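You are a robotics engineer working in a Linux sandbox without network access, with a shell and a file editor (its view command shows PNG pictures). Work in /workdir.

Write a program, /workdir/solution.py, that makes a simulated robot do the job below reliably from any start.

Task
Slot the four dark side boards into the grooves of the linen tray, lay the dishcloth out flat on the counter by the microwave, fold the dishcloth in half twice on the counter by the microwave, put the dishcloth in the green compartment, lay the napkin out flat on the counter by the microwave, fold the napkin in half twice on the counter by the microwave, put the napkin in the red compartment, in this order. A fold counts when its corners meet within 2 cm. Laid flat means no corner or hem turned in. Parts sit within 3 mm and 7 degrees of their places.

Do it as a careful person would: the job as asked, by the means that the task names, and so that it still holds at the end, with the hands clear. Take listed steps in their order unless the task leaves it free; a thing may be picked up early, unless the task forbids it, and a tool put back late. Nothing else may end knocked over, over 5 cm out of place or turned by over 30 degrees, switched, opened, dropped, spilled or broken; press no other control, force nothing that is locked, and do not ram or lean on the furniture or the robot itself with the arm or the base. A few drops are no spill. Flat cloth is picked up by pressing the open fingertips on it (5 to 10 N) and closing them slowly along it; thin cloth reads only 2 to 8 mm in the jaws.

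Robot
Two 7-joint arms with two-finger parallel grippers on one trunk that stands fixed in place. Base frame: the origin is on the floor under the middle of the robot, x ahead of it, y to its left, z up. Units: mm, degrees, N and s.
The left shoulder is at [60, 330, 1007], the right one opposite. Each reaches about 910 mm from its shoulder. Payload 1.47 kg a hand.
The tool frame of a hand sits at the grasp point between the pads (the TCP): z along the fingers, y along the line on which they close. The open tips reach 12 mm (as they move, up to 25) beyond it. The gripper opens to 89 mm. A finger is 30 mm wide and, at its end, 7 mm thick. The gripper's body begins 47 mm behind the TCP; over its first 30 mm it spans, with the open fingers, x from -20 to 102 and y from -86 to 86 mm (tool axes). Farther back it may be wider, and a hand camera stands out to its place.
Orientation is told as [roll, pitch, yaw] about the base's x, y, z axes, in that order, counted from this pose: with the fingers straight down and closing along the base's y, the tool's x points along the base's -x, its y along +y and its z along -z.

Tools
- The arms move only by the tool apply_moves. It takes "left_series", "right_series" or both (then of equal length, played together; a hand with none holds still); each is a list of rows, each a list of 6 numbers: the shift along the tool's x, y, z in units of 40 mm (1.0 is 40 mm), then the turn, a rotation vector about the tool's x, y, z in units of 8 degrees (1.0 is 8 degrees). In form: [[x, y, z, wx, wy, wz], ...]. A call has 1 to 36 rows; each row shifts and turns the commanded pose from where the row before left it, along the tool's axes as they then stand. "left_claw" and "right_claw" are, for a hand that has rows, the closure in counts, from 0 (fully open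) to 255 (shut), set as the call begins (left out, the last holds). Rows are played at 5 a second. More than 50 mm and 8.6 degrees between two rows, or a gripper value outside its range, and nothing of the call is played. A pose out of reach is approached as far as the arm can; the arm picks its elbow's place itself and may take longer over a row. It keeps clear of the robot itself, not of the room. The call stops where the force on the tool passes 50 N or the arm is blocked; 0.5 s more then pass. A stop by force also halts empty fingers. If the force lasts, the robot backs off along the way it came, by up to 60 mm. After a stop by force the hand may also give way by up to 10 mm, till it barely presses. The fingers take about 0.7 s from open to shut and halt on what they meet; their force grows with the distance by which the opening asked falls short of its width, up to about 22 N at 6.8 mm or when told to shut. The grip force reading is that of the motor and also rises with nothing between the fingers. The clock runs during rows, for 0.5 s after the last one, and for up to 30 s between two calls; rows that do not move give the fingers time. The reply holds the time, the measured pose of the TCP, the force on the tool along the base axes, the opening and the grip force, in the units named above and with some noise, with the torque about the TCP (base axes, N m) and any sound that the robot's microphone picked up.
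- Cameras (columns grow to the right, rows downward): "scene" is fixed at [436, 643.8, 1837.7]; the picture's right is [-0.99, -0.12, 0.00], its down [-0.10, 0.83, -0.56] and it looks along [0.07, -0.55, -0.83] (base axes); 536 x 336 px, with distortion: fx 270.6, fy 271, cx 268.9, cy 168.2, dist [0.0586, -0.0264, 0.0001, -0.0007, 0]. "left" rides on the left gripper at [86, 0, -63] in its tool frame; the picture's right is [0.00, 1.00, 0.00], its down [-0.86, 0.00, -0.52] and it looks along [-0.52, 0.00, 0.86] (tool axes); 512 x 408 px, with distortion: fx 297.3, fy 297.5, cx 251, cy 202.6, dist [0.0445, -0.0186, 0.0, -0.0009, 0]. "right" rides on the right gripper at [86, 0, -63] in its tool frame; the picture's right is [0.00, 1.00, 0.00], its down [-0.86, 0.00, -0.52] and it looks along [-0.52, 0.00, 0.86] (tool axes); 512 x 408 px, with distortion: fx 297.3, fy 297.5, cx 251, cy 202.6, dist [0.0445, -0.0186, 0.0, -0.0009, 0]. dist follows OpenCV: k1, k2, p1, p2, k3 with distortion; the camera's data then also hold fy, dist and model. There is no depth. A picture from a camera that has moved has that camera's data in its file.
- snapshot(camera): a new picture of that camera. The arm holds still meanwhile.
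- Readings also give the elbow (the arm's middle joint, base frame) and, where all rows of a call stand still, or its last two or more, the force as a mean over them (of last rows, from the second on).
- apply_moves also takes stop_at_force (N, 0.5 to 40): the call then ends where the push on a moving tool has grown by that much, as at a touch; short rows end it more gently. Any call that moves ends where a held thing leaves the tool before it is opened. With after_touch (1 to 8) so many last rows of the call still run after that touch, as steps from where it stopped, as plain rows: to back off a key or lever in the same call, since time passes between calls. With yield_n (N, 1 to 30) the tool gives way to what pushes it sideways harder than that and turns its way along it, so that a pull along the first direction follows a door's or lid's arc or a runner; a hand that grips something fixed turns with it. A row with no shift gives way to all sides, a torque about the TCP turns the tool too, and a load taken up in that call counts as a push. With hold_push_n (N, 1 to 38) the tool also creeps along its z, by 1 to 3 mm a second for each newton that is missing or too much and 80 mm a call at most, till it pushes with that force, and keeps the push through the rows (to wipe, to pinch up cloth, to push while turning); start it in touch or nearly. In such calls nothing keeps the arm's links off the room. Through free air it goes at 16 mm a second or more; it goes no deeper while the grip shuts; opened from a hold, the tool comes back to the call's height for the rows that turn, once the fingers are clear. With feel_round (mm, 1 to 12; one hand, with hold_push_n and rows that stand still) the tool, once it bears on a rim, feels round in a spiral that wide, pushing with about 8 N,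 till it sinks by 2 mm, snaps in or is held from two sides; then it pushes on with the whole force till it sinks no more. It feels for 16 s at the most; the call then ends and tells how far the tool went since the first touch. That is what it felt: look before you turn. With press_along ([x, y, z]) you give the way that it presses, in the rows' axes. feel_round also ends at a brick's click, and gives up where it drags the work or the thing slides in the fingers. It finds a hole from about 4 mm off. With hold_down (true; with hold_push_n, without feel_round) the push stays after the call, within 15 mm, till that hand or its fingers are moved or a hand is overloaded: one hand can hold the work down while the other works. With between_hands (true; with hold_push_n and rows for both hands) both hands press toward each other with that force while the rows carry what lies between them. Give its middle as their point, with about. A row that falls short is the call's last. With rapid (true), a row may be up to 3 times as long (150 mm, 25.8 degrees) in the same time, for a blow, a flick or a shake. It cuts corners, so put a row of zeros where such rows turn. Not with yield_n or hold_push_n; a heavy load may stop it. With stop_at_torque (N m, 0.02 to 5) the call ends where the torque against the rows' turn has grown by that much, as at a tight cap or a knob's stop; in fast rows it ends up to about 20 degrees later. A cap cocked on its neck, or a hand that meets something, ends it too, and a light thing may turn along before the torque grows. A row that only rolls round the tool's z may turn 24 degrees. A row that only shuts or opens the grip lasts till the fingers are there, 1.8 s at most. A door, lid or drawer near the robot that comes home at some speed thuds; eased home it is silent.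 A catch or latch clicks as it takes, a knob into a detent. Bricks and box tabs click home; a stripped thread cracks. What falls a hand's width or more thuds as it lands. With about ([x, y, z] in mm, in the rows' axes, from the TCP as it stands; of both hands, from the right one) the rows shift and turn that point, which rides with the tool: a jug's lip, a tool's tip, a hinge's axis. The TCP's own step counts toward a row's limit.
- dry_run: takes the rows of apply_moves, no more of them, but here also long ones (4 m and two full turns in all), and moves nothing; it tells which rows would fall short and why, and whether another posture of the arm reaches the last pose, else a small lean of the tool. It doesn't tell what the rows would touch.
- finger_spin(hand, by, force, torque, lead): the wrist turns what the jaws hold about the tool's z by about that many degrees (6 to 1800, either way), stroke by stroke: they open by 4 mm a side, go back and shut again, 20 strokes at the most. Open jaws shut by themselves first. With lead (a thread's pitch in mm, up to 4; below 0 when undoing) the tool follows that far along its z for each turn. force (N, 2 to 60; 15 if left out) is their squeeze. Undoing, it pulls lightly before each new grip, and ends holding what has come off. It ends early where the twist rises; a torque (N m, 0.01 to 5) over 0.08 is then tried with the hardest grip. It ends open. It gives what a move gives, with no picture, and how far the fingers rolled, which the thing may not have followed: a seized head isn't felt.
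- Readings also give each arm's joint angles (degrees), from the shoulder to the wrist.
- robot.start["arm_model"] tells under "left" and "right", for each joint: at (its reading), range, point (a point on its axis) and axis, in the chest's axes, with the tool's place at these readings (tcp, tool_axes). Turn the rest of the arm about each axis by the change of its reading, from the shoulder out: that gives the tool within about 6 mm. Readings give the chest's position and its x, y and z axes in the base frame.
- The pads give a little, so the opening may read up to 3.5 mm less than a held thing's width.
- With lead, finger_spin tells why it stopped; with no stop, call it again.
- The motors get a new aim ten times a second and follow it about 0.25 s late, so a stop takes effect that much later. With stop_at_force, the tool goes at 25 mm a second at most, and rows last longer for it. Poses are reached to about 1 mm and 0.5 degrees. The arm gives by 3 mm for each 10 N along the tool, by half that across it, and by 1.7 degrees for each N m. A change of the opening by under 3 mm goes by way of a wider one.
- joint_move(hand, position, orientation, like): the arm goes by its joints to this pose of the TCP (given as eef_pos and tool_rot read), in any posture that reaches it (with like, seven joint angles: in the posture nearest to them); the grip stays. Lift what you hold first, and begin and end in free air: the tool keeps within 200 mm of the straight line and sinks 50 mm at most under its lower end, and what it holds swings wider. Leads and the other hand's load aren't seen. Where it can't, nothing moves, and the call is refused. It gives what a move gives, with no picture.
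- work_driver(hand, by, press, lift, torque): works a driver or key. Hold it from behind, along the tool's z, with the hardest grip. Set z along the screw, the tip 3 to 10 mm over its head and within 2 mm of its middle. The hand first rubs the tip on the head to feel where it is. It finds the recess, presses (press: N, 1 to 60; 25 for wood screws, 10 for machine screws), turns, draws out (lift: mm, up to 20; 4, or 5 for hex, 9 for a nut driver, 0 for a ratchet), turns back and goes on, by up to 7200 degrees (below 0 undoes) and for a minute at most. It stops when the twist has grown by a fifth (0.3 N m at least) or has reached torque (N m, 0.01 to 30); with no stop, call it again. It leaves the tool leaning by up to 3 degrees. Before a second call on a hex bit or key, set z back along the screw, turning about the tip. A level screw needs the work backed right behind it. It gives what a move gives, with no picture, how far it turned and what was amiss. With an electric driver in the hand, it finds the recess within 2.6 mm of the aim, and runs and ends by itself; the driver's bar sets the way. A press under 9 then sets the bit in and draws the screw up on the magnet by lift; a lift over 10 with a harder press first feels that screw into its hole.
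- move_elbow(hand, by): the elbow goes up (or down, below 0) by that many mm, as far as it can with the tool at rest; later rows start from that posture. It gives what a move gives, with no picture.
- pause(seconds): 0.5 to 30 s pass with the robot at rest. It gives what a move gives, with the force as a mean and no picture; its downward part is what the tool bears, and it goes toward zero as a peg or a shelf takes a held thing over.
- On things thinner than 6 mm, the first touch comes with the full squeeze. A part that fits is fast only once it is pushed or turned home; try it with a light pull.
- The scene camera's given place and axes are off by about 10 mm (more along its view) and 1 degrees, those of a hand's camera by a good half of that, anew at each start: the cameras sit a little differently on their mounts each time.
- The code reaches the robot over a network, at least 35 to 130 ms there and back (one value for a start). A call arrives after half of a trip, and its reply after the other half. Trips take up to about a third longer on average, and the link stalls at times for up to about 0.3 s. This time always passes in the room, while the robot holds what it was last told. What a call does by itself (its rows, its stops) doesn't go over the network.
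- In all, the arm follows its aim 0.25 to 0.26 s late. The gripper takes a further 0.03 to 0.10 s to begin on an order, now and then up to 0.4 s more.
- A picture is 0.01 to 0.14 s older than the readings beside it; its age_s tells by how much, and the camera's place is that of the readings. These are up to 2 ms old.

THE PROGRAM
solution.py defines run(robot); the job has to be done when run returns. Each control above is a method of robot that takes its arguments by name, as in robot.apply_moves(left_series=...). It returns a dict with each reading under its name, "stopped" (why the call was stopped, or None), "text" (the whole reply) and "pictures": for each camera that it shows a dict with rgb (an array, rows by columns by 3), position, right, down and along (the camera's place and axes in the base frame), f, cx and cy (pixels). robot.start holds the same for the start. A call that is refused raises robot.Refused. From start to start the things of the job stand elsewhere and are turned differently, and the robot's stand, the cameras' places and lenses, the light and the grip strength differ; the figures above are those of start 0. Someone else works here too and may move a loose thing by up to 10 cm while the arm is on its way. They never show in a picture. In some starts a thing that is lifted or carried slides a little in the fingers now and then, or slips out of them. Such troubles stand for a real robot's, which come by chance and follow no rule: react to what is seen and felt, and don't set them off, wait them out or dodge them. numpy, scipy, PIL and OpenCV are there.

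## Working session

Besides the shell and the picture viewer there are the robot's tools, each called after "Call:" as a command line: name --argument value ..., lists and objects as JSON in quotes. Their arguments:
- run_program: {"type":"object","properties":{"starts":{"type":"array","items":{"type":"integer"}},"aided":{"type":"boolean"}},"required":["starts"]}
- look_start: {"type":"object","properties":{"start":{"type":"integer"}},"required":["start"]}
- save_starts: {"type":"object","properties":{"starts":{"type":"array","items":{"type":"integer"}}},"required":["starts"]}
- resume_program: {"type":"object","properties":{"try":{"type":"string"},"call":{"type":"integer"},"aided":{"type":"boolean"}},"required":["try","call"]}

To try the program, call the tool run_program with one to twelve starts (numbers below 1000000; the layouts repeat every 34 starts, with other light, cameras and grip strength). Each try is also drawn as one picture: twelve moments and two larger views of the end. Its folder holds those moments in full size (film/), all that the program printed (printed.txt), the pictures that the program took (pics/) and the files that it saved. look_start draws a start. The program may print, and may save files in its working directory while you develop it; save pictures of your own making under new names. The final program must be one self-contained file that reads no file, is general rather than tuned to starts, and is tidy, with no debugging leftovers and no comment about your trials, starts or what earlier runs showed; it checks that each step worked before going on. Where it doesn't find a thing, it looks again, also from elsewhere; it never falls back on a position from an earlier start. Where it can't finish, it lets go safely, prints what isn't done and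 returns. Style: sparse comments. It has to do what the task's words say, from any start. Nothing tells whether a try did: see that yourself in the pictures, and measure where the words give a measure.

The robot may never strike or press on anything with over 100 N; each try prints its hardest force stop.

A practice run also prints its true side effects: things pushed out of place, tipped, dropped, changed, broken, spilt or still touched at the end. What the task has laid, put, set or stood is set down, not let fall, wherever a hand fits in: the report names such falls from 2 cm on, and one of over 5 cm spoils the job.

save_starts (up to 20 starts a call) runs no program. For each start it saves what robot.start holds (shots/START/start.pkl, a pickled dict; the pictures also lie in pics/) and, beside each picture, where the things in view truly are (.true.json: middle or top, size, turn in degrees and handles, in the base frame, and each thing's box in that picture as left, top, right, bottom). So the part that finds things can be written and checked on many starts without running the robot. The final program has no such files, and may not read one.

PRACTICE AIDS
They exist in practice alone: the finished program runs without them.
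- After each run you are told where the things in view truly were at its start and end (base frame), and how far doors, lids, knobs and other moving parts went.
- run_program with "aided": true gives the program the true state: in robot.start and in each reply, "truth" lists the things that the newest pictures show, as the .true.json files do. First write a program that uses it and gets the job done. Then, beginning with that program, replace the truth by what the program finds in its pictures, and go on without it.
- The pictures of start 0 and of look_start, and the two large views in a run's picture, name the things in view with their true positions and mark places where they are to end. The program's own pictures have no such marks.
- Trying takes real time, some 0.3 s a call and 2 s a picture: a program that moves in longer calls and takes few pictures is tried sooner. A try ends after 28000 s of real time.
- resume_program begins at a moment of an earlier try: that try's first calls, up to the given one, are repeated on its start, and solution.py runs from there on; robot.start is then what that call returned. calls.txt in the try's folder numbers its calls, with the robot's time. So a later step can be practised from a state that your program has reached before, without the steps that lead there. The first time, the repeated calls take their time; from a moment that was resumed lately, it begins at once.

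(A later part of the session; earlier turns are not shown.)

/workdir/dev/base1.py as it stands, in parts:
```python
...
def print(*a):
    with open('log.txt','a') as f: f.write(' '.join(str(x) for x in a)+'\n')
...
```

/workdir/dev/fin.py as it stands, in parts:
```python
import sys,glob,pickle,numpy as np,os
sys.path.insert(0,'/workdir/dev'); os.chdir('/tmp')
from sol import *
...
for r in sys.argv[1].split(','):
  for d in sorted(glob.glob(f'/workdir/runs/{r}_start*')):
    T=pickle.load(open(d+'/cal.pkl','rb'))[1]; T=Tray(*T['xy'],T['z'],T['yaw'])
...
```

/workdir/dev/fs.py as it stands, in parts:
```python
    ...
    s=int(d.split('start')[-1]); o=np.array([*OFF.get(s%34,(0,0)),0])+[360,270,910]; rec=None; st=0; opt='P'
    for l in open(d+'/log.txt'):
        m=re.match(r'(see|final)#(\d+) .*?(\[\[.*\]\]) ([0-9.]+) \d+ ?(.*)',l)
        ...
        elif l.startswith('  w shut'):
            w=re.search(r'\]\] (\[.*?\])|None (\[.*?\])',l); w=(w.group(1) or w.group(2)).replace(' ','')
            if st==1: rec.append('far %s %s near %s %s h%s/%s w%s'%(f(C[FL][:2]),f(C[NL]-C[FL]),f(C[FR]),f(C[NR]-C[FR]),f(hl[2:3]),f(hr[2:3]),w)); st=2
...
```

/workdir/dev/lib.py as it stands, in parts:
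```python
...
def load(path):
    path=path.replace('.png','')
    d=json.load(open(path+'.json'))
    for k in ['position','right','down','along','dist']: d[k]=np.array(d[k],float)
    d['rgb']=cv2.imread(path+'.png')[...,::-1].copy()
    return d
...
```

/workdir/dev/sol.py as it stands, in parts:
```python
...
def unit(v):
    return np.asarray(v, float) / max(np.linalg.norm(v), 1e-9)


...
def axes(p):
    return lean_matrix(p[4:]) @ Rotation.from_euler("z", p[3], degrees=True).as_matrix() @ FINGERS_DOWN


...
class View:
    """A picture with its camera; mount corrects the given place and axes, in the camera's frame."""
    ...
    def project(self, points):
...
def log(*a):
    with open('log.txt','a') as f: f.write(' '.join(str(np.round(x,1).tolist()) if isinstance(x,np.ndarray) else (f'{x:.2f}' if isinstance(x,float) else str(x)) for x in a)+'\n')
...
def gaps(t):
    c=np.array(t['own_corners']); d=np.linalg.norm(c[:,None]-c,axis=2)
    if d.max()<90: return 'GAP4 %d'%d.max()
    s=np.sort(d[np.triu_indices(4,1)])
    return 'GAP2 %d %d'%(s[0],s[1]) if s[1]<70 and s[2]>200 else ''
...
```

```bash
cd /workdir && cat > dev/stw.py <<'E'
import sys,glob,re,ast,pickle,numpy as np,os
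sys.path.insert(0,'/workdir/dev'); os.chdir('/tmp')
from sol import *
f=lambda C:' '.join(','.join('%d'%x for x in c) for c in np.round(C))
for r in sys.argv[1].split(','):
  for d in sorted(glob.glob(f'/workdir/runs/{r}_start*')):
    K=[pickle.load(open(x,'rb')) for x in sorted(glob.glob(d+'/k*.pkl'))]; K=[k for k in K if k['truth']]
    W=[re.search(r'\]\] (\[.*?\])',l).group(1).replace(' ','') for l in open(d+'/log.txt') if l.startswith('  w ') and ']] [' in l and 'None' not in l]; wi=0; out=[]
    for k in K:
        C=np.array(k['truth']['own_corners'])
        if k['kind'] in('shut','lifted','laid','under','raised'): w=W[wi]; wi+=1
        if k['kind']=='see' and k['folds']==0: I=[np.argmax(C[:,:2]@w) for w in((-1,-1),(1,-1),(1,1),(-1,1))]
        if k['folds']<2: continue
        C=C[I]
        if k['kind']=='see': out=['see '+f(C-[k['tray']['xy'][0],C[:,1].max(),910])]
        if k['kind'] in('laid',):
            p=k['aim']['left']; F=axes(p); tip=p[:3]+24.5*F[:,2]; n=F[:,1]; up=unit(np.array([0,0,1])-n[2]*n)
            out.append('held '+f(np.c_[(C-tip)@up+11.5,(C-tip)[:,1]+9.6])+' w'+w)
        if k['kind']=='final': print(d.split('/')[-1][1:].replace('_start','/'),' | '.join(out),'| F',f(C-[C[:,0].min(),C[:,1].max(),926]))
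E
python3 dev/stw.py 052,053; python3 dev/fin.py 053
```

```text
52/22 see -22,-10,0 -28,-13,-1 -15,-4,-5 -14,0,-7 | held 26,23 29,19 14,29 11,31 w[4.0,12.1] | F 4,-6,15 0,-9,16 9,-3,3 8,0,1
52/26 see -18,0,13 -17,-4,11 -16,-4,9 -13,-6,6 | held 18,31 15,26 12,26 7,25 w[3.5,4.1] | F 2,0,16 2,-5,14 0,-6,14 1,-6,7
52/39 see -21,0,1 -17,-8,-6 -18,-5,-7 -18,-8,-8 | held 19,31 18,23 16,24 14,22 w[2.8,3.7] | F 14,0,8 13,-5,2 13,-3,1 0,-9,6
52/48 see -27,0,2 -23,-3,1 -21,-5,-13 -17,-4,-8 | held 26,24 20,21 25,16 14,20 w[3.8,4.0] | F 8,0,14 9,-2,11 0,-6,1 5,-2,2
52/56 see -6,-7,8 -22,-11,10 3,0,3 -13,-11,1 | held 15,28 27,22 1,34 8,21 w[3.6,3.6] | F 13,-6,7 0,-12,11 20,0,4 10,-9,3
52/67 see -18,-1,4 -23,-3,4 -15,-2,-5 -16,0,-7 | held 19,29 21,27 15,30 13,32 w[3.8,4.4] | F 6,-2,7 0,-5,8 1,-3,3 1,0,1
53/15 see -23,0,0 -18,-9,-5 -18,-5,-13 -18,-6,-15 | held 13,33 9,24 12,27 12,26 w[3.2,2.9] | F 7,0,5 8,-6,4 1,-4,2 0,-4,1
53/22 see -14,0,4 -19,0,3 -15,-3,2 -14,0,-9 | held 14,28 15,26 13,25 13,26 w[3.2,3.1] | F 19,0,7 15,-1,7 4,-5,10 0,-1,4
53/26 see -14,0,4 -20,-2,4 -2,-15,2 -13,-1,-10 | held 17,28 20,27 0,12 13,26 w[3.0,3.2] | F 15,0,16 11,-1,15 29,-14,12 0,-2,4
53/34 see -20,0,8 -17,-6,-2 -12,-1,-4 -13,-2,-5 | held 20,27 18,21 12,26 11,31 w[2.8,2.8] | F 20,-1,13 21,-6,4 24,-2,5 0,0,7
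53/35 see -24,0,-1 -24,-1,-3 -20,-1,-8 -20,-7,-9 | held 27,24 26,22 22,22 21,17 w[3.0,2.0] | F 2,0,5 0,-2,4 2,-3,1 2,-7,2
53/37 see -22,-1,-1 -29,-2,-10 -14,0,-15 -16,-4,-18 | held 25,23 32,20 26,23 25,18 w[3.7,12.1] | F 8,-1,11 0,-2,8 1,0,1 0,-4,1
53/39 see -21,-7,15 -17,-4,5 -19,-11,-5 -14,0,-3 | held 26,24 19,25 20,18 12,28 w[3.4,3.3] | F 12,-6,18 10,-4,8 0,-10,1 5,0,1
53/48 see -21,0,0 -15,-2,-12 -8,-1,0 -10,-4,0 | held 25,24 23,24 8,24 7,21 w[3.1,11.1] | F 0,0,6 0,-2,1 9,-5,1 9,-8,1
53/56 see -19,0,-3 -17,-1,-5 -20,-3,-13 -18,-6,-14 | held 16,27 14,26 17,23 14,20 w[2.6,2.8] | F 10,0,3 9,-1,2 2,-5,1 0,-7,1
53/67 see -21,0,0 -19,-4,-9 -12,-7,-2 -14,-7,-5 | held 18,29 20,24 7,20 7,20 w[3.2,2.5] | F 4,0,4 0,-6,1 7,-10,2 5,-9,1
53/7 see -15,0,16 -8,-10,2 -10,-4,1 -6,-7,0 | held 19,32 5,14 8,24 5,20 w[2.5,2.9] | F 64,0,6 12,-15,3 0,-7,2 0,-9,1
```

View /workdir/dev/v.png

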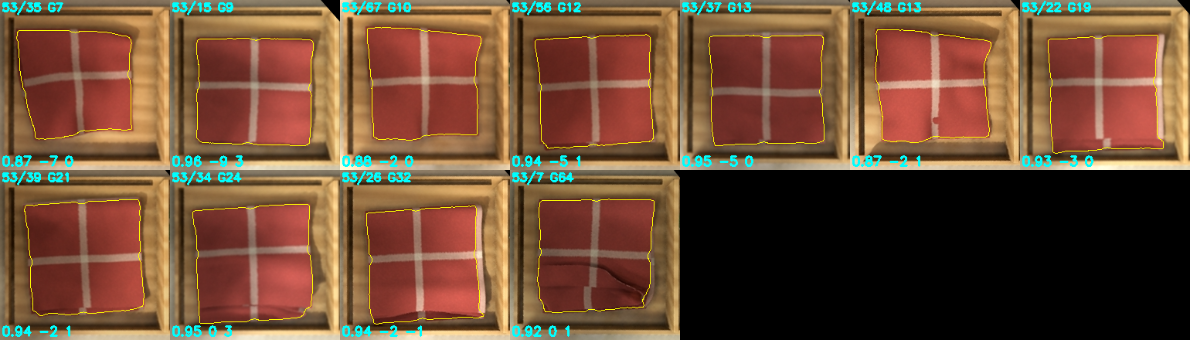

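```bash
cd /workdir && grep -E "see#(9|10|11|12) |  hem|  w " runs/053_start2/log.txt | tail -13 | cut -c1-130; python3 - <<'E'
import sys,glob,pickle,os
sys.path.insert(0,'/workdir/dev'); os.chdir('/tmp')
from sol import *
ims=[]
for s in (2,35,48,67,22,56):
    K=[k for k in (pickle.load(open(x,'rb')) for x in sorted(glob.glob(f'/workdir/runs/053_start{s}/k*.pkl'))) if k['kind']=='lifted']; k=K[-1]
    v=View(k['picture'],k['mount']); im=v.rgb.copy(); y=k['aim']['left'][1]; x=k['tray']['xy'][0]
    P=v.project([[x+a,y+b,910] for a,b in((-30,5),(8,5),(8,-150),(-30,-150))]); cv2.polylines(im,[P.astype(np.int32)],True,(255,255,0)); cv2.putText(im,str(s),(135,20),0,0.7,(255,0,255),2); ims.append(im[:330,130:400])
T=[cv2.resize(cv2.imread(f'/workdir/runs/053_start2/tile{n}.jpg'),(270,310))[...,::-1] for n in (11,12,13,14,15,16)]
cv2.imwrite('/workdir/dev/v.png',cv2.resize(np.vstack([np.hstack(ims),np.hstack(T)])[...,::-1],None,fx=.8,fy=.8,interpolation=cv2.INTER_AREA))
E
```

```text
see#9 t 198.70 20694 [[391, 305, 914], [390, 303, 911], [388, 299, 911], [386, 296, 911]] 0.26 923 GAP4 10
  hem left 34.00 11.00 -28.00 -99.00
  hem right 34.00 112.00 -34.00 -99.00
see#10 t 210.20 20250 [[344, 313, 912], [344, 311, 906], [343, 307, 903], [342, 304, 902]] 0.26 923 GAP4 13
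  hem left 42.00 11.00 15.97 13.00
  hem right 42.00 112.00 19.00 13.00
see#11 t 215.80 18784 [[338, 314, 900], [343, 312, 893], [349, 308, 888], [347, 305, 884]] 0.25 923 GAP4 20
  hem left 43.00 11.00 17.00 22.00
  hem right 43.00 112.00 17.00 22.00
  w shut [[342, 309, 944], [341, 307, 943], [350, 290, 929], [337, 295, 891]] [3.8, 2.7] [[2, 0, 9], [0, 1, 2]] [4, 1]
  w lifted [[363, 308, 992], [362, 306, 992], [368, 290, 976], [338, 300, 876]] [2.8, 2.3] [[0, 0, 0], [1, 0, 0]] [3, 1]
  w laid [[338, 307, 943], [337, 305, 943], [347, 289, 929], [329, 300, 892]] [3.3, 2.4] [[-1, 0, 5], [0, 0, 2]] [3, 2]
see#12 t 247.20 16973 [[335, 305, 882], [341, 306, 877], [346, 306, 871], [346, 302, 872]] 0.23 933 GAP4 15
```

View /workdir/dev/v.png

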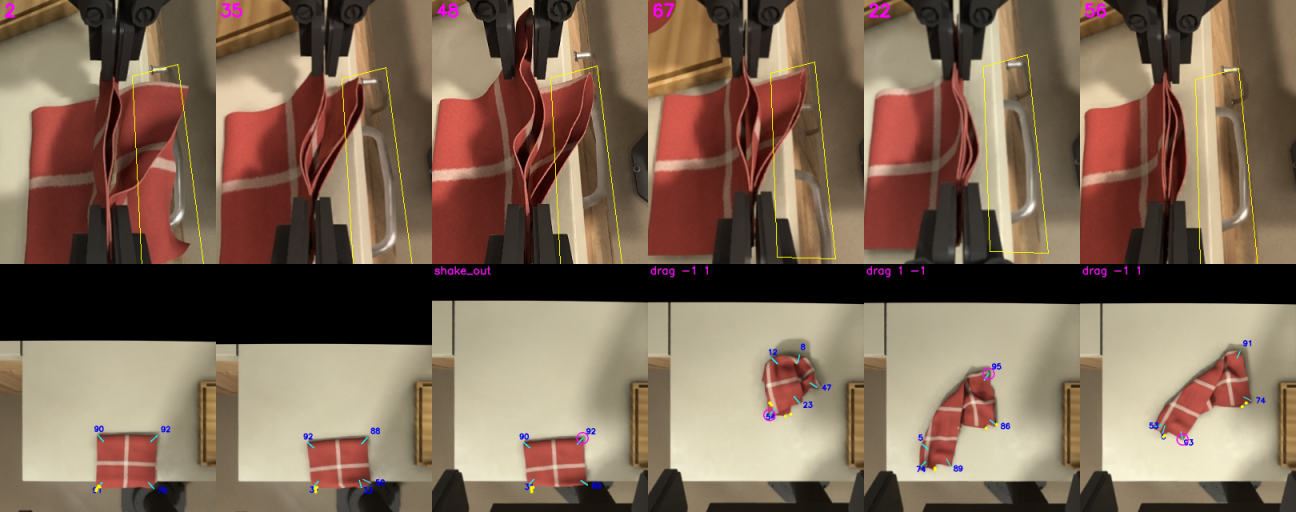

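```bash
cd /workdir && wc -l parts/*.py && cat parts/i_linen.py
```

```text
  259 parts/a_core.py
  102 parts/b_tray.py
   60 parts/c_boardsee.py
  170 parts/d_clothsee.py
   15 parts/e_counter.py
  113 parts/f_survey.py
  182 parts/g_boards.py
  241 parts/h_fingers.py
  358 parts/i_linen.py
 1500 total


class Linen:
    """Flattens, folds and stows one cloth on the counter to the left of the tray."""

    def __init__(self, place, colour):
        self.place, self.arms, self.colour = place, place.arms, colour
        self.fingers = Fingers(place)
        self.table = place.table
        self.middle = self.table.place(170, 0)
        self.ahead, self.left = heading(self.table.yaw), heading(self.table.yaw + 90)
        self.grid = level_grid(self.table.xy, self.table.yaw, np.arange(-75.0, 545), np.arange(-255.0, 285))
        self.tried, self.laid, self.areas, self.neighbours = [], [], [], []
        self.side = CLOTH_SIDES[colour]
        self.lane = max(self.table.local(self.arms.shoulder["left"][:2])[1] - 35, -35)
        self.folds, self.smoothings, self.misses, self.creased = 0, 0, 0, False
        self.last_side = np.zeros((2, 2)), 1

    def outlines(self, view, colour):
        return cloth_outlines(view, colour, self.grid, self.place.counter + 2)

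    def see(self):
        for x, y in ((120, self.lane - 35) if self.folds else (225, 0), (355, 55), (185, -85), (185, 125), (335, -85)):
            view = self.place.overlook(self.table.place(x, y))
            outline = next(iter(self.outlines(view, self.colour)), None)
            if outline and outline.whole:
                self.neighbours = [patch for other in CLOTH_SIDES.keys() - {self.colour} for patch in self.outlines(view, other)]
                note(self, outline)  #D
                return outline
        raise Failure("it was not found")

    def spot(self, x, y):
        """A corner of the square where the cloth is to lie; x and y are signs."""
        return self.middle + CLOTH_SIDE / 2 * (x * self.ahead + y * self.left)

    def open_out(self, outline):
        """Do the most promising of the moves that the outline allows."""
        self.areas.append(outline.area / CLOTH_SIDE ** 2)
        self.recall(outline)
        options = sorted(self.options(outline), key=lambda option: -option[0])
        self.smoothings = 0
        for worth, action, details in options:
            did(action.__name__, worth, details)  #D
            before = self.tried
            self.tried = before[-4:] + [corner.xy for corner in details if isinstance(corner, Corner)]
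            if action(*details):
                return
            self.tried = before
        raise Failure("it lies out of reach")

    def recall(self, outline):
        """Trust the corners that still lie where a hand laid them, however they look now."""
        laid, self.laid = self.laid, []
        for xy, score in laid:
            corner = min(outline.corners, key=lambda corner: np.linalg.norm(corner.xy - xy))
            if np.linalg.norm(corner.xy - xy) < 40:
                corner.score = max(corner.score, 0.7 * score)
                self.laid.append((corner.xy, 0.7 * score))
        outline.corners.sort(key=lambda corner: -corner.score)

    def options(self, outline):
        """Each possible move, with the odds that it helps."""
        def fresh(corner):
            repeats = sum(np.linalg.norm(corner.xy - xy) < 15 for xy in self.tried)
            crowded = any(patch.depth(corner.xy) > -12 for patch in self.neighbours)
            return 0.3 ** (repeats + 2 * crowded)

        doubled = self.stuck(4) and self.areas[-1] < 0.6 or any(outline.oblong(self.side / 2, self.side / n) for n in (1, 2))
        for corner in outline.corners:
            odds = (corner.score + 0.02) * fresh(corner)
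            out = unit(corner.xy - outline.centre) - 0.7 * corner.inward + (self.middle - outline.centre) / 150
            x, y = np.sign(out @ self.ahead - 0.6), np.sign(out @ self.left)
            gain = (self.spot(x, y) - corner.xy) @ unit(x * self.ahead + y * self.left)
            gain = np.clip((gain * (1.5 - min(*corner.runs, 70) / 70) - 20) / 60, 0, 1)
            yield (0.25 if self.stuck(1) else 0.5) * odds * gain, self.drag, (corner, x, y)
            yield 0.02 * odds, self.drag, (corner, -y, x)
            if doubled:
                yield 3 + odds, self.shake_out, (corner,)
        for right, left in itertools.permutations(outline.corners[:7], 2):
            chord = left.xy - right.xy
            if not (175 < np.linalg.norm(chord) < self.side + 8 and -15 < bearing(chord) - self.table.yaw < 165):
                continue
            hems = outline.hem(left, right), outline.hem(right, left)
            if (hems[0] - hems[1] if max(hems) > 0.3 else cross(right.inward + left.inward, chord)) < 0:
                odds = (left.score + 0.02) * outline.adjacent(left, right) * (0.7 + 0.5 * max(hems))
                odds = (right.score + 0.02) * (odds + 0.3 * (1 - left.score) * (self.areas[-1] > 0.38))
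                yield odds * fresh(left) * fresh(right) * self.promise(left, right), self.spread, (left, right)

    def promise(self, left, right):
        """What is left to gain if these corners are the ones that the last spread laid."""
        ends, promise = self.last_side
        return promise if np.linalg.norm(ends - [left.xy, right.xy], axis=1).max() < 45 else 1

    def stuck(self, moves):
        """Whether so many moves have opened the cloth no further."""
        return len(self.areas) > moves and max(self.areas[-moves:]) < max(self.areas[:-moves]) + 0.03

    def drag(self, corner, x, y):
        """Draw one corner low over the counter to its place."""
        out = unit(x * self.ahead + y * self.left)
        twist = np.clip(nearest(bearing(-out) - bearing(corner.inward), 0), -130, 130)
        goal = self.spot(x, y) - 36 * out
        pinch = self.fingers.easiest([Pinch.of_hem("left", corner.xy, *corner.hems(sense)) for sense in (1, -1)], goal, twist)
        if not pinch:
            return False
        self.fingers.pinch([pinch], 9)
        start, end = pinch.raised(0), pose(goal, 16, pinch.yaw + twist)
        rise = min(55, np.linalg.norm(goal - pinch.xy) / 4)
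        self.fingers.carry({"left": [shifted(0.8 * start + 0.2 * end, z=rise), shifted(end, -20 * out, rise / 5), end]}, 30, 14)
        self.fingers.let_go(["left"])
        self.laid.append((self.spot(x, y), corner.score))
        return True

    def shake_out(self, corner):
        pinches = [Pinch("left", corner.xy + 42 * corner.inward, corner.hems(sense)[0], 36) for sense in (1, -1)]
        return self.trail_out(self.fingers.easiest(pinches, self.middle, 0))

    def trail_out(self, pinch):
        """Lift the top layer alone till the rest falls open, and trail it down again."""
        if not pinch:
            return False
        self.fingers.pinch([pinch], 5)
        over, goal = self.table.place(60, -20), self.spot(0.8, -0.5)
        stages = [(pinch.xy, 120 + 12 * pinch.floor), (over, 370), (0.7 * over + 0.3 * goal, 240), (goal, 16)]
        self.fingers.carry({pinch.hand: [pose(xy, rise, pinch.yaw) for xy, rise in stages]}, 30)
        self.fingers.let_go([pinch.hand])
        self.areas = []
        return True

    def spread(self, left, right):
        """Hold one side taut, and draw the cloth in over the counter's edge."""
        base, way = self.middle, -self.ahead
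        corners = dict(zip(HANDS, (left, right)))
        bodies = [corner.hems(-SIDE[hand])[1] for hand, corner in corners.items()]
        for flips in itertools.product((-1, 1), repeat=2):
            pinches = [Pinch.of_hem(hand, corners[hand].xy, *corners[hand].hems(flip * SIDE[hand]))
                       for hand, flip in zip(HANDS, flips)]
            line = Line(pinches, [left.xy, right.xy], bodies)
            if line.sense < 0 and self.fingers.can_lay(line, base, way):
                break
        else:
            return False
        if flips != (-1, -1): log("NOTE flips", *flips)  #D
        self.fingers.pinch(line.pinches, 8)
        aloft = base + 111 * way
        line.length = min(line.length, self.side) - 8
        self.fingers.carry(line.swung(aloft, way, 80, 290), 30, 12)
        self.fingers.tauten(line, aloft, way, (0, 290), self.side + 26)
        self.fingers.carry(line.paths(base, way, [(196, 285), (196, 280), (196, 210), (81, 180), (-69, 95), (-136, 14)]),
                           [25, 2, 20, 25, 25, 20])
        self.fingers.let_go(HANDS, 26)
        ends = np.array([base - 136 * way + line.length / 2 * SIDE[hand] * line.left(way) for hand in HANDS])
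        whole_side = -12 < line.length - self.side < 25
        self.laid = list(zip(ends, (left.score, right.score))) if whole_side else []
        self.last_side = ends, self.promise(left, right) * (0.5 if whole_side else 0.1)
        self.tried = []
        return True

    def smooth(self, outline):
        """Flatten the far corners, where the pinches left their ridges, and any corner that is drawn in."""
        self.smoothings += 1
        done = False
        for corner in outline.full_corners() if self.smoothings < 4 else ():
            x, y = np.sign(self.table.local(corner) - self.table.local(outline.centre))
            ridged = x > 0 and self.smoothings == 1
            if ridged or outline.depth(corner) < -9:
                out = unit(x * self.ahead + (2.2 if ridged else 1) * y * self.left)
                did("iron", outline.depth(corner), [corner, bearing(out)])  #D
                self.fingers.splay(corner - 5 * ridged * self.ahead, out)
                done = True
        return done

    def first_fold(self, outline):
        """Pinch up the middles of the side hems, let both halves hang, and trail them down together."""
        near, far = outline.end(self.ahead), outline.end(-self.ahead)[::-1]
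        ends = [outline.nearest(a + (self.side / 2 - 4) * unit(b - a)) for a, b in zip(near, far)]
        across = unit(ends[0] - ends[1])
        body, way = heading(bearing(across) - 90), heading(self.table.yaw - 91.5)
        line = Line([Pinch(hand, end - 18 * SIDE[hand] * across, body, 40) for hand, end in zip(HANDS, ends)], ends, [body] * 2)
        log("  ends", np.array(ends))  #D
        centre = self.table.place(self.side / 2 - 20, self.lane - 75)
        if body @ self.ahead < 0.9 or not self.fingers.can_lay(line, centre, way):
            return False
        self.fingers.pinch(line.pinches, 8)
        self.fingers.carry(line.lifted([(0, 60), (0, 165)]), 25)
        line.length = max(line.length, self.side - 8)
        self.fingers.carry(line.swung(centre - 160 * way, way, 165, 165), 25, 12)
        self.fingers.carry(line.paths(centre, way, [(-160, 157), (-145, 140), (-45, 112), (5, 80), (40, 40), (55, 15)]),
                           [2] + [18] * 5)
        self.fingers.let_go(HANDS, 45)
        self.part()
        self.folds, self.creased, self.areas = 1, False, []
        return True

    def press_crease(self, outline):
        """Lay the standing crease over at both ends, which draws the top layer level with the lower one."""
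        x, y = self.table.local(outline.points).T
        paths = {}
        for hand, station, lean in (("left", x.max() - 22, 0), ("right", max(x.min() + 22, 17), 16)):
            crease = y[np.abs(x - station) < 10].min()
            paths[hand] = [pose(self.table.place(station, crease + aside), rise + lean / 16,
                                self.table.yaw + 180 * SIDE[hand], lean * self.left)
                           for aside, rise in ((16, 170), (16, 70), (16, 14), (6, 11), (-2, 6), (-5, -0.5))]
        self.fingers.move({"left": paths["left"][0]}, grip=0)
        self.fingers.move(paths, step=[90, 50, 20, 5, 5, 3], grip=0, rest=2)
        for hand in HANDS: say(self.arms, hand, "crease")  #D
        self.fingers.move({hand: shifted(path[-1], z=100) for hand, path in paths.items()}, step=35)
        self.part()
        self.creased = True

    def part(self):
        arms = self.arms
        across = unit((arms.aim["left"] - arms.aim["right"])[:2])
        arms.move({hand: shifted(arms.aim[hand], 50 * SIDE[hand] * across, 40) for hand in HANDS})
        arms.move({"right": self.place.rest_pose("right")})

    def take_hem(self, outline):
        """Push the folded cloth out over the edge, and grip all layers at both ends of its near hem."""
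        play = 0
        for pushes in range(4):
            x, y = self.table.local(outline.points).T
            hem = y[x < max(x.min(), 0) + 25]
            insets = {"left": 11, "right": max(np.ptp(hem) - 34, 95)}
            overhangs = {}
            for hand, inset in insets.items():
                spine = x[np.abs(hem.max() - inset - y) < 15]
                unseen = self.side / self.folds - 5 * self.folds - spine.max() if spine.min() < -5 else -99
                overhangs[hand] = max(1 - spine.min(), min(unseen, 12 - spine.min()))
                log("  hem", hand, float(hem.max()), float(inset), float(1 - spine.min()), float(unseen))  #D
            missing = OVERHANG - min(overhangs["left"] + 3, overhangs["right"])
            if self.folds == 1 or missing < 4 or pushes == 3:
                overhangs = {hand: np.clip(length, 11, 38) for hand, length in overhangs.items()}
                corner = self.table.place(0, hem.max())
                return self.lift_hem(self.fingers.scoop(corner, self.ahead, overhangs, insets), corner)
            play += min(missing, 8) if pushes else 0
            self.push_out(outline, missing + play)
            outline = self.see()

    def lift_hem(self, clamp, corner):
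        """Raise the held hem and look behind it; if a layer has stayed on the counter, lay it down again."""
        depth = np.mean(list(clamp.depths.values()))
        if all(map(self.fingers.holds, HANDS)):
            self.fingers.move(clamp.paths(corner, self.ahead, [(12 - depth, 50, 22)]), step=15, rest=1)
            view = self.arms.look("left")
            behind = level_grid(corner, self.table.yaw, np.arange(-30.0, 8), np.arange(-70.0, 5))
            stayed = (view.sample(cloth_dye(view, self.colour), behind, self.place.counter, -1) > 0).sum()
            watch(self.fingers, "lifted"); log("NOTE", stayed)  #D
            if stayed < 200:
                return clamp
            self.fingers.move(clamp.paths(corner, self.ahead, [(-4 - depth, 20, 28), (-6 - depth, 3, 36)]), step=15)
        self.unclamp(self.ahead)
        raise Mishap("a layer was missed")

    def push_out(self, outline, distance):
        back = np.mean(outline.end(-self.ahead), axis=0)
        start, end = (pose(back + along * self.ahead, 3 - shortening(OPEN), self.table.yaw + 180) for along in (27, 14 - distance))
        self.fingers.move({"left": [shifted(start, z=70), start, end, shifted(end, 8 * self.ahead), shifted(end, 15 * self.ahead, 80)]},
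                          step=[70, 20, 8, 8, 30], grip=OPEN)

    def second_fold(self, clamp):
        """Draw the strip's lower half in over the edge, and bring the held end back over it."""
        corner, way = self.table.place(32, self.lane), self.ahead
        stages = [(-110, 120, 15), (-165, 225, 0), (-165, 220, 0), (-125, 135, 0), (-20, 95, -6),
                  (self.side - 100, 110, -6), (75, 75, -4)]
        self.fingers.carry(clamp.paths(corner, way, stages), [25, 25, 2, 20, 20, 20, 18], rest=1)
        watch(self.fingers, "trailed")  #D
        patches = self.outlines(self.arms.look("left"), self.colour)
        if patches:
            points = np.concatenate([patch.points for patch in patches])
            left, right = (bounding_corner(points, -way, side * self.left) for side in (1, -1))
            mid(self, "l", left, left - corner); mid(self, "r", right, right - corner); tile(self, patches, [left, right]); keep(self, "mid")  #D
            if np.linalg.norm(left - corner) < 50:
                corner = left
                if abs((left - right) @ way) < 30:
                    way = heading(bearing(left - right) - 90)
        self.fingers.carry(clamp.paths(corner + 2 * self.left, way, [(38, 46, 27), (4, 18, 36)]), 15, rest=1)
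        self.unclamp(way)
        self.folds = 2

    def unclamp(self, way):
        arms = self.arms
        watch(self.fingers, "laid")  #D
        arms.grip(HANDS, 26)
        arms.move({hand: [shifted(arms.aim[hand], -back * way, up) for back, up in ((20, 10), (25, 35), (0, 120))]
                   for hand in HANDS}, step=[8, 12, 40])
        self.part()

    def stow(self, clamp):
        """Carry the folded cloth by all four hems, and trail it down into its compartment."""
        arms, tray = self.arms, self.place.tray
        way = heading(tray.yaw)
        corner = tray.mark(self.colour) - 66 * way + (self.side / 4 - 2) * heading(tray.yaw + 90)
        self.fingers.carry(clamp.paths(arms.aim["left"][:2] + clamp.insets["left"] * self.left, self.ahead, [(40, 190, 0)]))
        stages = np.array([(40, 215, 0), (105, 160, 0), (105, 152, 0), (105, 110, 6), (80, 96, 12), (35, 62, 18), (5, 34, 20)])
        self.fingers.carry(clamp.paths(corner, way, stages + (0, TRAY_FLOOR, 0)), [25, 20, 2] + [15] * 4)
        self.unclamp(way)

    def stowed(self):
        """Whether the cloth lies folded within its compartment; if it lies there badly, bring it back to the counter."""
        arms, tray = self.arms, self.place.tray
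        mark = tray.mark(self.colour)
        arms.move({"left": arms.viewpoint("left", np.r_[mark, tray.z], 320, 130, (16, -20))}, grip=OPEN, rest=1)
        around = level_grid(mark, tray.yaw, np.arange(-125.0, 125), np.arange(-115.0, 115))
        outline = next(iter(cloth_outlines(arms.look("left"), self.colour, around, tray.z + 6)), None)
        if outline is None or outline.area < 6000:
            return False
        log("NOTE in", float(outline.fullness()), round(np.abs(tray.local(outline.points) - tray.local(mark)).max()))  #D
        if _S.pop("redo", 0): final(self); outline.area /= 2  #D
        if outline.fullness() > 0.875 and np.abs(tray.local(outline.points) - tray.local(mark)).max() < 100:
            return True
        pinches = [Pinch("left", outline.centre, heading(turn), 36, floor=TRAY_FLOOR) for turn in (40, 90)]
        self.trail_out(self.fingers.easiest(pinches, self.middle, 0))
        return False

    def recover(self):
        """Lay down whatever is still held, and clear the hands."""
        arms = self.arms
        arms.aim = {hand: arms.measured(hand) for hand in HANDS}
        holding = [hand for hand in HANDS if self.fingers.holds(hand) and arms.aim[hand][2] > self.place.counter + 75]
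        idle = [hand for hand in HANDS if hand not in holding and arms.aim[hand][2] < self.place.counter + 200]
        if idle:
            self.fingers.let_go(idle, 70)
        if len(holding) == 1:
            arms.move({OTHER[holding[0]]: self.place.rest_pose(OTHER[holding[0]])}, step=45)
        if holding:
            shift = self.spot(-0.6, -0.2) - np.mean([arms.aim[hand][:2] for hand in holding], axis=0)
            arms.move({hand: [pose(arms.aim[hand][:2] + shift + along * self.ahead, self.place.counter + rise, arms.aim[hand][3], arms.aim[hand][4:])
                              for along, rise in ((60, 220), (0, 50))] for hand in holding}, step=25)
            self.fingers.let_go(holding, 70)
        self.part()

    def put_away(self):
        for _ in range(60):
            outline = self.see()
            if self.folds and not outline.oblong(self.side / 2, self.side / self.folds):
                self.folds = 0
            try:
                if self.folds == 1 and not self.creased:
                    self.press_crease(outline)
                elif self.folds and (outline.fullness() < 0.92 or self.misses > 2):
                    log("NOTE untidy", float(outline.fullness()))  #D
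                    self.folds = 0
                elif self.folds == 1:
                    self.second_fold(self.take_hem(outline))
                elif self.folds == 2:
                    self.place.relocate_tray("right", 1)
                    self.stow(self.take_hem(outline))
                    if self.stowed():
                        return
                elif not (outline.square(self.side, 26) and self.smooth(outline)
                          or outline.flat(self.side) and self.first_fold(outline)):
                    self.open_out(outline)
                self.misses = 0
            except Mishap as mishap:
                log("MISHAP", mishap)  #D
                self.misses += 1
                self.recover()
        raise Failure("it could not be laid flat and folded")
```

```bash
cd /workdir && cat parts/h_fingers.py
```

```text
def shortening(gape):
    """How far the fingertips draw back as they open."""
    return 0.00236 * np.maximum(gape - 16, 0) ** 2


class Pinch:
    """A hand's hold on cloth: where the pads meet, the way they close, and how far the hand follows meanwhile."""

    def __init__(self, hand, xy, way, gape, sweep=0.0, floor=0.0):
        self.hand, self.xy, self.way, self.gape, self.sweep, self.floor = hand, xy, way, gape, sweep, floor
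        self.yaw = None

    @classmethod
    def of_hem(cls, hand, tip, way, across):
        """Beside the point tip; way is square to the hem and across runs along it."""
        return cls(hand, tip + BITE * way + 9 * across, way, BITE + 11, BITE / 2 + 5)

    def raised(self, rise):
        return pose(self.xy, self.floor + rise, self.yaw)


class Line:
    """A line of the cloth that both hands hold; at each of its ends, the cloth lies toward that end's body."""

    def __init__(self, pinches, ends, bodies):
        self.pinches, self.ends, self.bodies = pinches, ends, bodies
        self.length = np.linalg.norm(ends[0] - ends[1])
        self.sense = np.sign(cross(bodies[0] + bodies[1], ends[0] - ends[1]))

    def left(self, way):
        return self.sense * heading(bearing(way) + 90)

    def twist(self, body, way):
        """How far a hand turns till its end lies toward way, without the arms crossing."""
        swing = nearest(bearing(self.left(way)), 90) - nearest(bearing(self.ends[0] - self.ends[1]), 90)
        return nearest(bearing(way) - bearing(body), swing)

    def lifted(self, stages):
        return {p.hand: [shifted(p.raised(rise), along * body) for along, rise in stages]
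                for p, body in zip(self.pinches, self.bodies)}

    def swung(self, base, way, low, high):
        """Waypoints that turn the line about its middle on the way to base, so that it stays taut."""
        start, end = self.lifted([(0, low)]), self.paths(base, way, [(0, high)])
        chords = [(p["left"][0] - p["right"][0])[:2] for p in (start, end)]
        paths = {hand: np.linspace(start[hand][0], end[hand][0], 5) for hand in HANDS}
        turned = heading(np.linspace(*(nearest(bearing(chord), 90) for chord in chords), 5)).T
        bulge = turned * np.linspace(*np.linalg.norm(chords, axis=1), 5)[:, None] - np.linspace(*chords, 5)
        for hand in HANDS:
            paths[hand][:, :2] += SIDE[hand] * bulge / 2
        return paths

    def paths(self, base, way, stages):
        """Waypoints for stages, each the hands' distance from base toward way and their rise."""
        paths = {}
        for p, end, body in zip(self.pinches, self.ends, self.bodies):
            twist = self.twist(body, way)
            aside = (self.length / 2 - abs(cross(body, p.xy - end))) * SIDE[p.hand] * self.left(way)
            paths[p.hand] = [pose(base + (along + (p.xy - end) @ body) * way + aside, rise, p.yaw + twist) for along, rise in stages]
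        return paths


class Clamp:
    """Both hands' flat hold on the ends of a hem: for each, how deep it is and how far from the left end."""

    YAWS, CANTS, LEAN = {"left": 90, "right": -270}, {"left": 50, "right": 0}, 32

    def __init__(self, depths, insets):
        self.depths, self.insets = depths, insets

    @classmethod
    def tips(cls, hand, xy, rise, way, lean, cant=0, gape=0):
        """The pads' plane leans toward way, the wrist is canted to the left in it, and the lower pad's corner is at xy."""
        square = pose(xy, rise, bearing(way) + cls.YAWS[hand], lean * way)
        frame = axes(square) @ Rotation.from_euler("y", cls.CANTS[hand] + cant, degrees=True).as_matrix()
        middle = square[:3] + frame @ [15, -gape / 2, shortening(gape)]
        return pose_of(middle - [0, 0, 15 * abs(frame[2, 0])], frame, square[3])

    def paths(self, corner, way, stages):
        """Waypoints for stages, each a shift toward way, a rise and a lean."""
        left = heading(bearing(way) + 90)
        return {hand: [self.tips(hand, corner + (self.depths[hand] + along) * way - self.insets[hand] * left, rise, way, lean)
                       for along, rise, lean in stages] for hand in HANDS}


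class Fingers:
    """Works on cloth with poses that give the fingertips' place and their rise over the counter."""

    HULL = np.array([(x, y * share, z) for share in (-1, -0.5, 0, 0.5, 1) for x, y, z in
                     [(-20, 80, -47), (20, 80, -47), (-20, 80, -77), (20, 80, -77), (60, 25, -47), (102, 25, -47),
                      (105, 25, -77), (-40, 40, -105), (-42, 42, -140), (-45, 45, -180), (-15, 40, 0), (15, 40, 0)]])

    def __init__(self, place):
        self.place, self.arms = place, place.arms

    def tcp(self, hand, tips, way=None):
        p = upright = shifted(tips, z=self.place.counter + TIP)
        for _ in range(3):
            p = np.r_[upright[:4], self.arms.reaching(hand, np.r_[p[:4], tips[4:]], way, 60)[4:]]
            frame = axes(p)
            p = shifted(p, -TIP * frame[:2, 2], 15 * abs(frame[2, 0]) - TIP * (1 + frame[2, 2]))
        return p

    def straddling(self, pinch):
        """The open fingertips' pose, level on both sides of the hem; None if the hand can't get there."""
        hand, tray = pinch.hand, self.place.tray
        tips = shifted(pinch.raised(0), -pinch.sweep * pinch.way)
        p = self.tcp(hand, tips, heading(nearest(pinch.yaw, bearing(self.arms.outward(hand, tips)), 180)))
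        hull = p[:3] + self.HULL @ axes(p).T
        room = hull[:, 2] - self.place.counter - BOARD_TOP * (np.abs(tray.local(hull[:, :2])) < TRAY_HALF + 6).all(1)
        return np.r_[tips[:4], p[4:]] if room.min() > 6 and self.arms.span(hand, p) < ARM_SPAN + 3 else None

    def wind(self, pinch, goal, twist):
        """Choose the wrist's turn so that it can twist on the way to goal; returns how awkward that is."""
        strains, square = {}, bearing(pinch.way)
        for skew, turns in itertools.product((0, 20, -20), np.arange(-630, 631, 180)):
            pinch.way, pinch.yaw = heading(square + skew), square + skew + turns
            ends = SIDE[pinch.hand] * np.array([pinch.yaw + turn - bearing(self.arms.outward(pinch.hand, xy))
                                                for turn, xy in ((0, pinch.xy), (twist, goal))])
            start = self.straddling(pinch) if np.abs(ends - 180).max() < 168 else None
            strains[skew, turns] = (np.inf if start is None else
                                    abs(ends.mean() - 205) + 8 * np.linalg.norm(start[4:]) + 7 * abs(skew))
        skew, turns = min(strains, key=strains.get)
        pinch.way, pinch.yaw = heading(square + skew), square + skew + turns
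        return strains[skew, turns]

    def easiest(self, pinches, goal, twist):
        strains = [self.wind(pinch, goal, twist) for pinch in pinches]
        return pinches[np.argmin(strains)] if min(strains) < np.inf else None

    def can_lay(self, line, base, way):
        return all(self.wind(p, base + 115 * SIDE[p.hand] * line.left(way), line.twist(body, way)) < np.inf
                   for p, body in zip(line.pinches, line.bodies))

    def move(self, paths, **options):
        paths = {hand: [self.tcp(hand, p) for p in np.atleast_2d(path)] for hand, path in paths.items()}
        stopped = self.arms.move(paths, **options)
        if stopped:
            raise Mishap(stopped)

    def carry(self, paths, step=20, turn=8, **options):
        self.move(paths, step=step, turn=turn, **options)
        if not all(map(self.holds, paths)):
            raise Mishap("the cloth slipped out")

    def pinch(self, pinches, press=10):
        """Press both fingertips down, and sweep the cloth up to the inner one with the outer one."""
        arms = self.arms
        for p in pinches:
            outer = p.xy - (p.sweep + p.gape / 2) * p.way
            p.xy = p.xy + p.way * next((d for d in range(30) if self.place.inland(outer + d * p.way) > 4), 0)
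        starts = {p.hand: self.straddling(p) for p in pinches}
        if any(p is None for p in starts.values()):
            raise Mishap("out of reach")
        gapes = np.linspace(pinches[0].gape, 0, 5)
        shortened = shortening(gapes)
        self.move({hand: [shifted(p, z=110), shifted(p, z=25)] for hand, p in starts.items()},
                  step=[90, 35], grip=gapes[0], rest=1)
        arms.aim.update({hand: arms.measured(hand) for hand in starts})
        self.move({hand: shifted(p, z=-shortened[0] - 2) for hand, p in starts.items()}, step=8)
        for gape, growth in zip(gapes[1:], -np.diff(shortened)):
            for _ in range(6 if gape == gapes[1] else 2 if gape > 20 else 0):
                tilts = {p.hand: 1.2 * self.rocks(p) for p in pinches}
                if not any(tilts.values()) and min(arms.force(hand)[2] for hand in starts) > 0.65 * press:
                    break
                arms.move({p.hand: self.bearing_down(p, press, 0, tilts[p.hand]) for p in pinches})
            arms.move({p.hand: shifted(self.bearing_down(p, press, p.sweep / 5, 0), z=growth) for p in pinches}, grip=gape)
        for hand in starts: say(arms, hand, "shut")  #D
        if not all(map(self.holds, starts)):
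            raise Mishap("the pinch came up empty")

    def rocks(self, pinch):
        """Whether the inner fingertip bears nearly all of the push."""
        arms, hand = self.arms, pinch.hand
        force = arms.force(hand)
        moment = 1000 * np.array(arms.reading[hand + "_moment"]) - np.cross(TIP * axes(arms.aim[hand])[:, 2], force)
        return force[2] > 3 and cross(moment, pinch.way) > 0.22 * force[2] * (arms.width(hand) + 7)

    def bearing_down(self, pinch, press, sweep, tilt):
        """The hand's next pose: nearer to the wanted push, and with the outer fingertip tilted down."""
        aim = self.arms.aim[pinch.hand]
        rise = (0.25 if sweep else 0.5) * (self.arms.force(pinch.hand)[2] - press) - 0.2 * tilt
        place = aim[:3] + np.r_[(sweep - np.radians(tilt) * TIP) * pinch.way, rise]
        return pose_of(place, lean_matrix(tilt * pinch.way) @ axes(aim), aim[3])

    def scoop(self, corner, way, overhangs, insets):
        """Get a finger under each end of a hem that overhangs the counter's edge, turn the hem up, and shut on it."""
        left, lean = heading(bearing(way) + 90), Clamp.LEAN

        def go(gape, lefts, rights, **options):
            """A stage is a shift ahead and aside, a rise, a lean and an added cant."""
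            self.move({hand: [Clamp.tips(hand, corner + ahead * way + (aside * SIDE[hand] - insets[hand]) * left,
                                         rise, way, *tilts, gape) for ahead, aside, rise, *tilts in stages]
                       for hand, stages in zip(HANDS, (lefts, rights))}, grip=gape, **options)

        def arc(slope, back=0, up=0, aside=0):
            """The right stage at which the hem's end, at that slope, rests on the lower pad."""
            ahead, rise = overhangs["right"] * heading(180 - slope) + (overhangs["right"] - 4) * heading(lean - 90)
            return ahead - back, aside, rise + up, lean, 0

        go(70, [(0, 110, 170, 10, -5), (0, 80, 70, 25, 7), (-12, 50, 0, 66, 7), (-2.5, 38, -27, 66, 7), (-2.5, 0, -27, 66, 7)],
           [arc(0, 0, 170, 50), arc(0, 10, 80), arc(0, 10, 35), arc(-30, 18, 5), arc(-30, 3, 3)],
           step=[70, 45, 30, 17, 14], turn=16)
        watch(self, "under")  #D
        go(70, [(-2.5, 0, -16, 66, 7), (-5, 0, -9, 66, 7), (-6, 0, -4, 66, 7), (-3, 0, -3, 63, 7), (-2, 0, 1, 50, 7)],
           [arc(slope, 2) for slope in (-14, 2, 18, 34, 50)], step=7, turn=10)
        watch(self, "raised")  #D
        for gape in (44, 26, 12, 0):
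            go(gape, [(-2, 0, 2, lean, 0)], [arc(90 - lean)], step=8, turn=10)
        watch(self, "shut")  #D
        return Clamp({"left": overhangs["left"] - 3, "right": overhangs["right"] - 4}, insets)

    def tauten(self, line, base, way, stage, longest):
        """Part the hands until the line between them is taut."""
        line.length = longest
        goals = {hand: self.tcp(hand, path[0]) for hand, path in line.paths(base, way, [stage]).items()}
        self.arms.move(goals, step=1.6, stop_at_force=2.5)
        line.length -= sum(SIDE[hand] * (goals[hand] - self.arms.aim[hand])[:2] @ line.left(way) for hand in HANDS)
        log("  taut", float(line.length), [self.arms.width(h) for h in HANDS], [self.arms.force(h).round().tolist() for h in HANDS])  #D

    def splay(self, corner, out):
        """Hold the cloth down with one left fingertip, and open the other outward over its corner."""
        arms = self.arms
        tips = pose(corner - 66 * out, 0, nearest(bearing(out) + 90, 190, 180), 2.5 * out)
        self.move({"left": [shifted(tips, z=rise) for rise in (70, 16)]}, step=[70, 20], grip=8, rest=1)
        arms.aim["left"] = arms.measured("left")
        self.move({"left": tips}, step=8)
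        for gape in range(19, 75, 11):
            rise = 0.25 * (arms.force("left")[2] - 8) + shortening(gape - 11) - shortening(gape)
            arms.move({"left": shifted(arms.aim["left"], 5.5 * out, rise)}, grip=gape)
        arms.move({"left": shifted(arms.aim["left"], z=75)}, step=30)

    def holds(self, hand):
        return 1 < self.arms.width(hand) < 25

    def let_go(self, hands, opening=OPEN):
        arms = self.arms
        arms.grip(hands, opening, rest=1)
        arms.move({hand: [shifted(arms.aim[hand], z=z) for z in (30, 110)] for hand in hands}, step=[15, 45])
```

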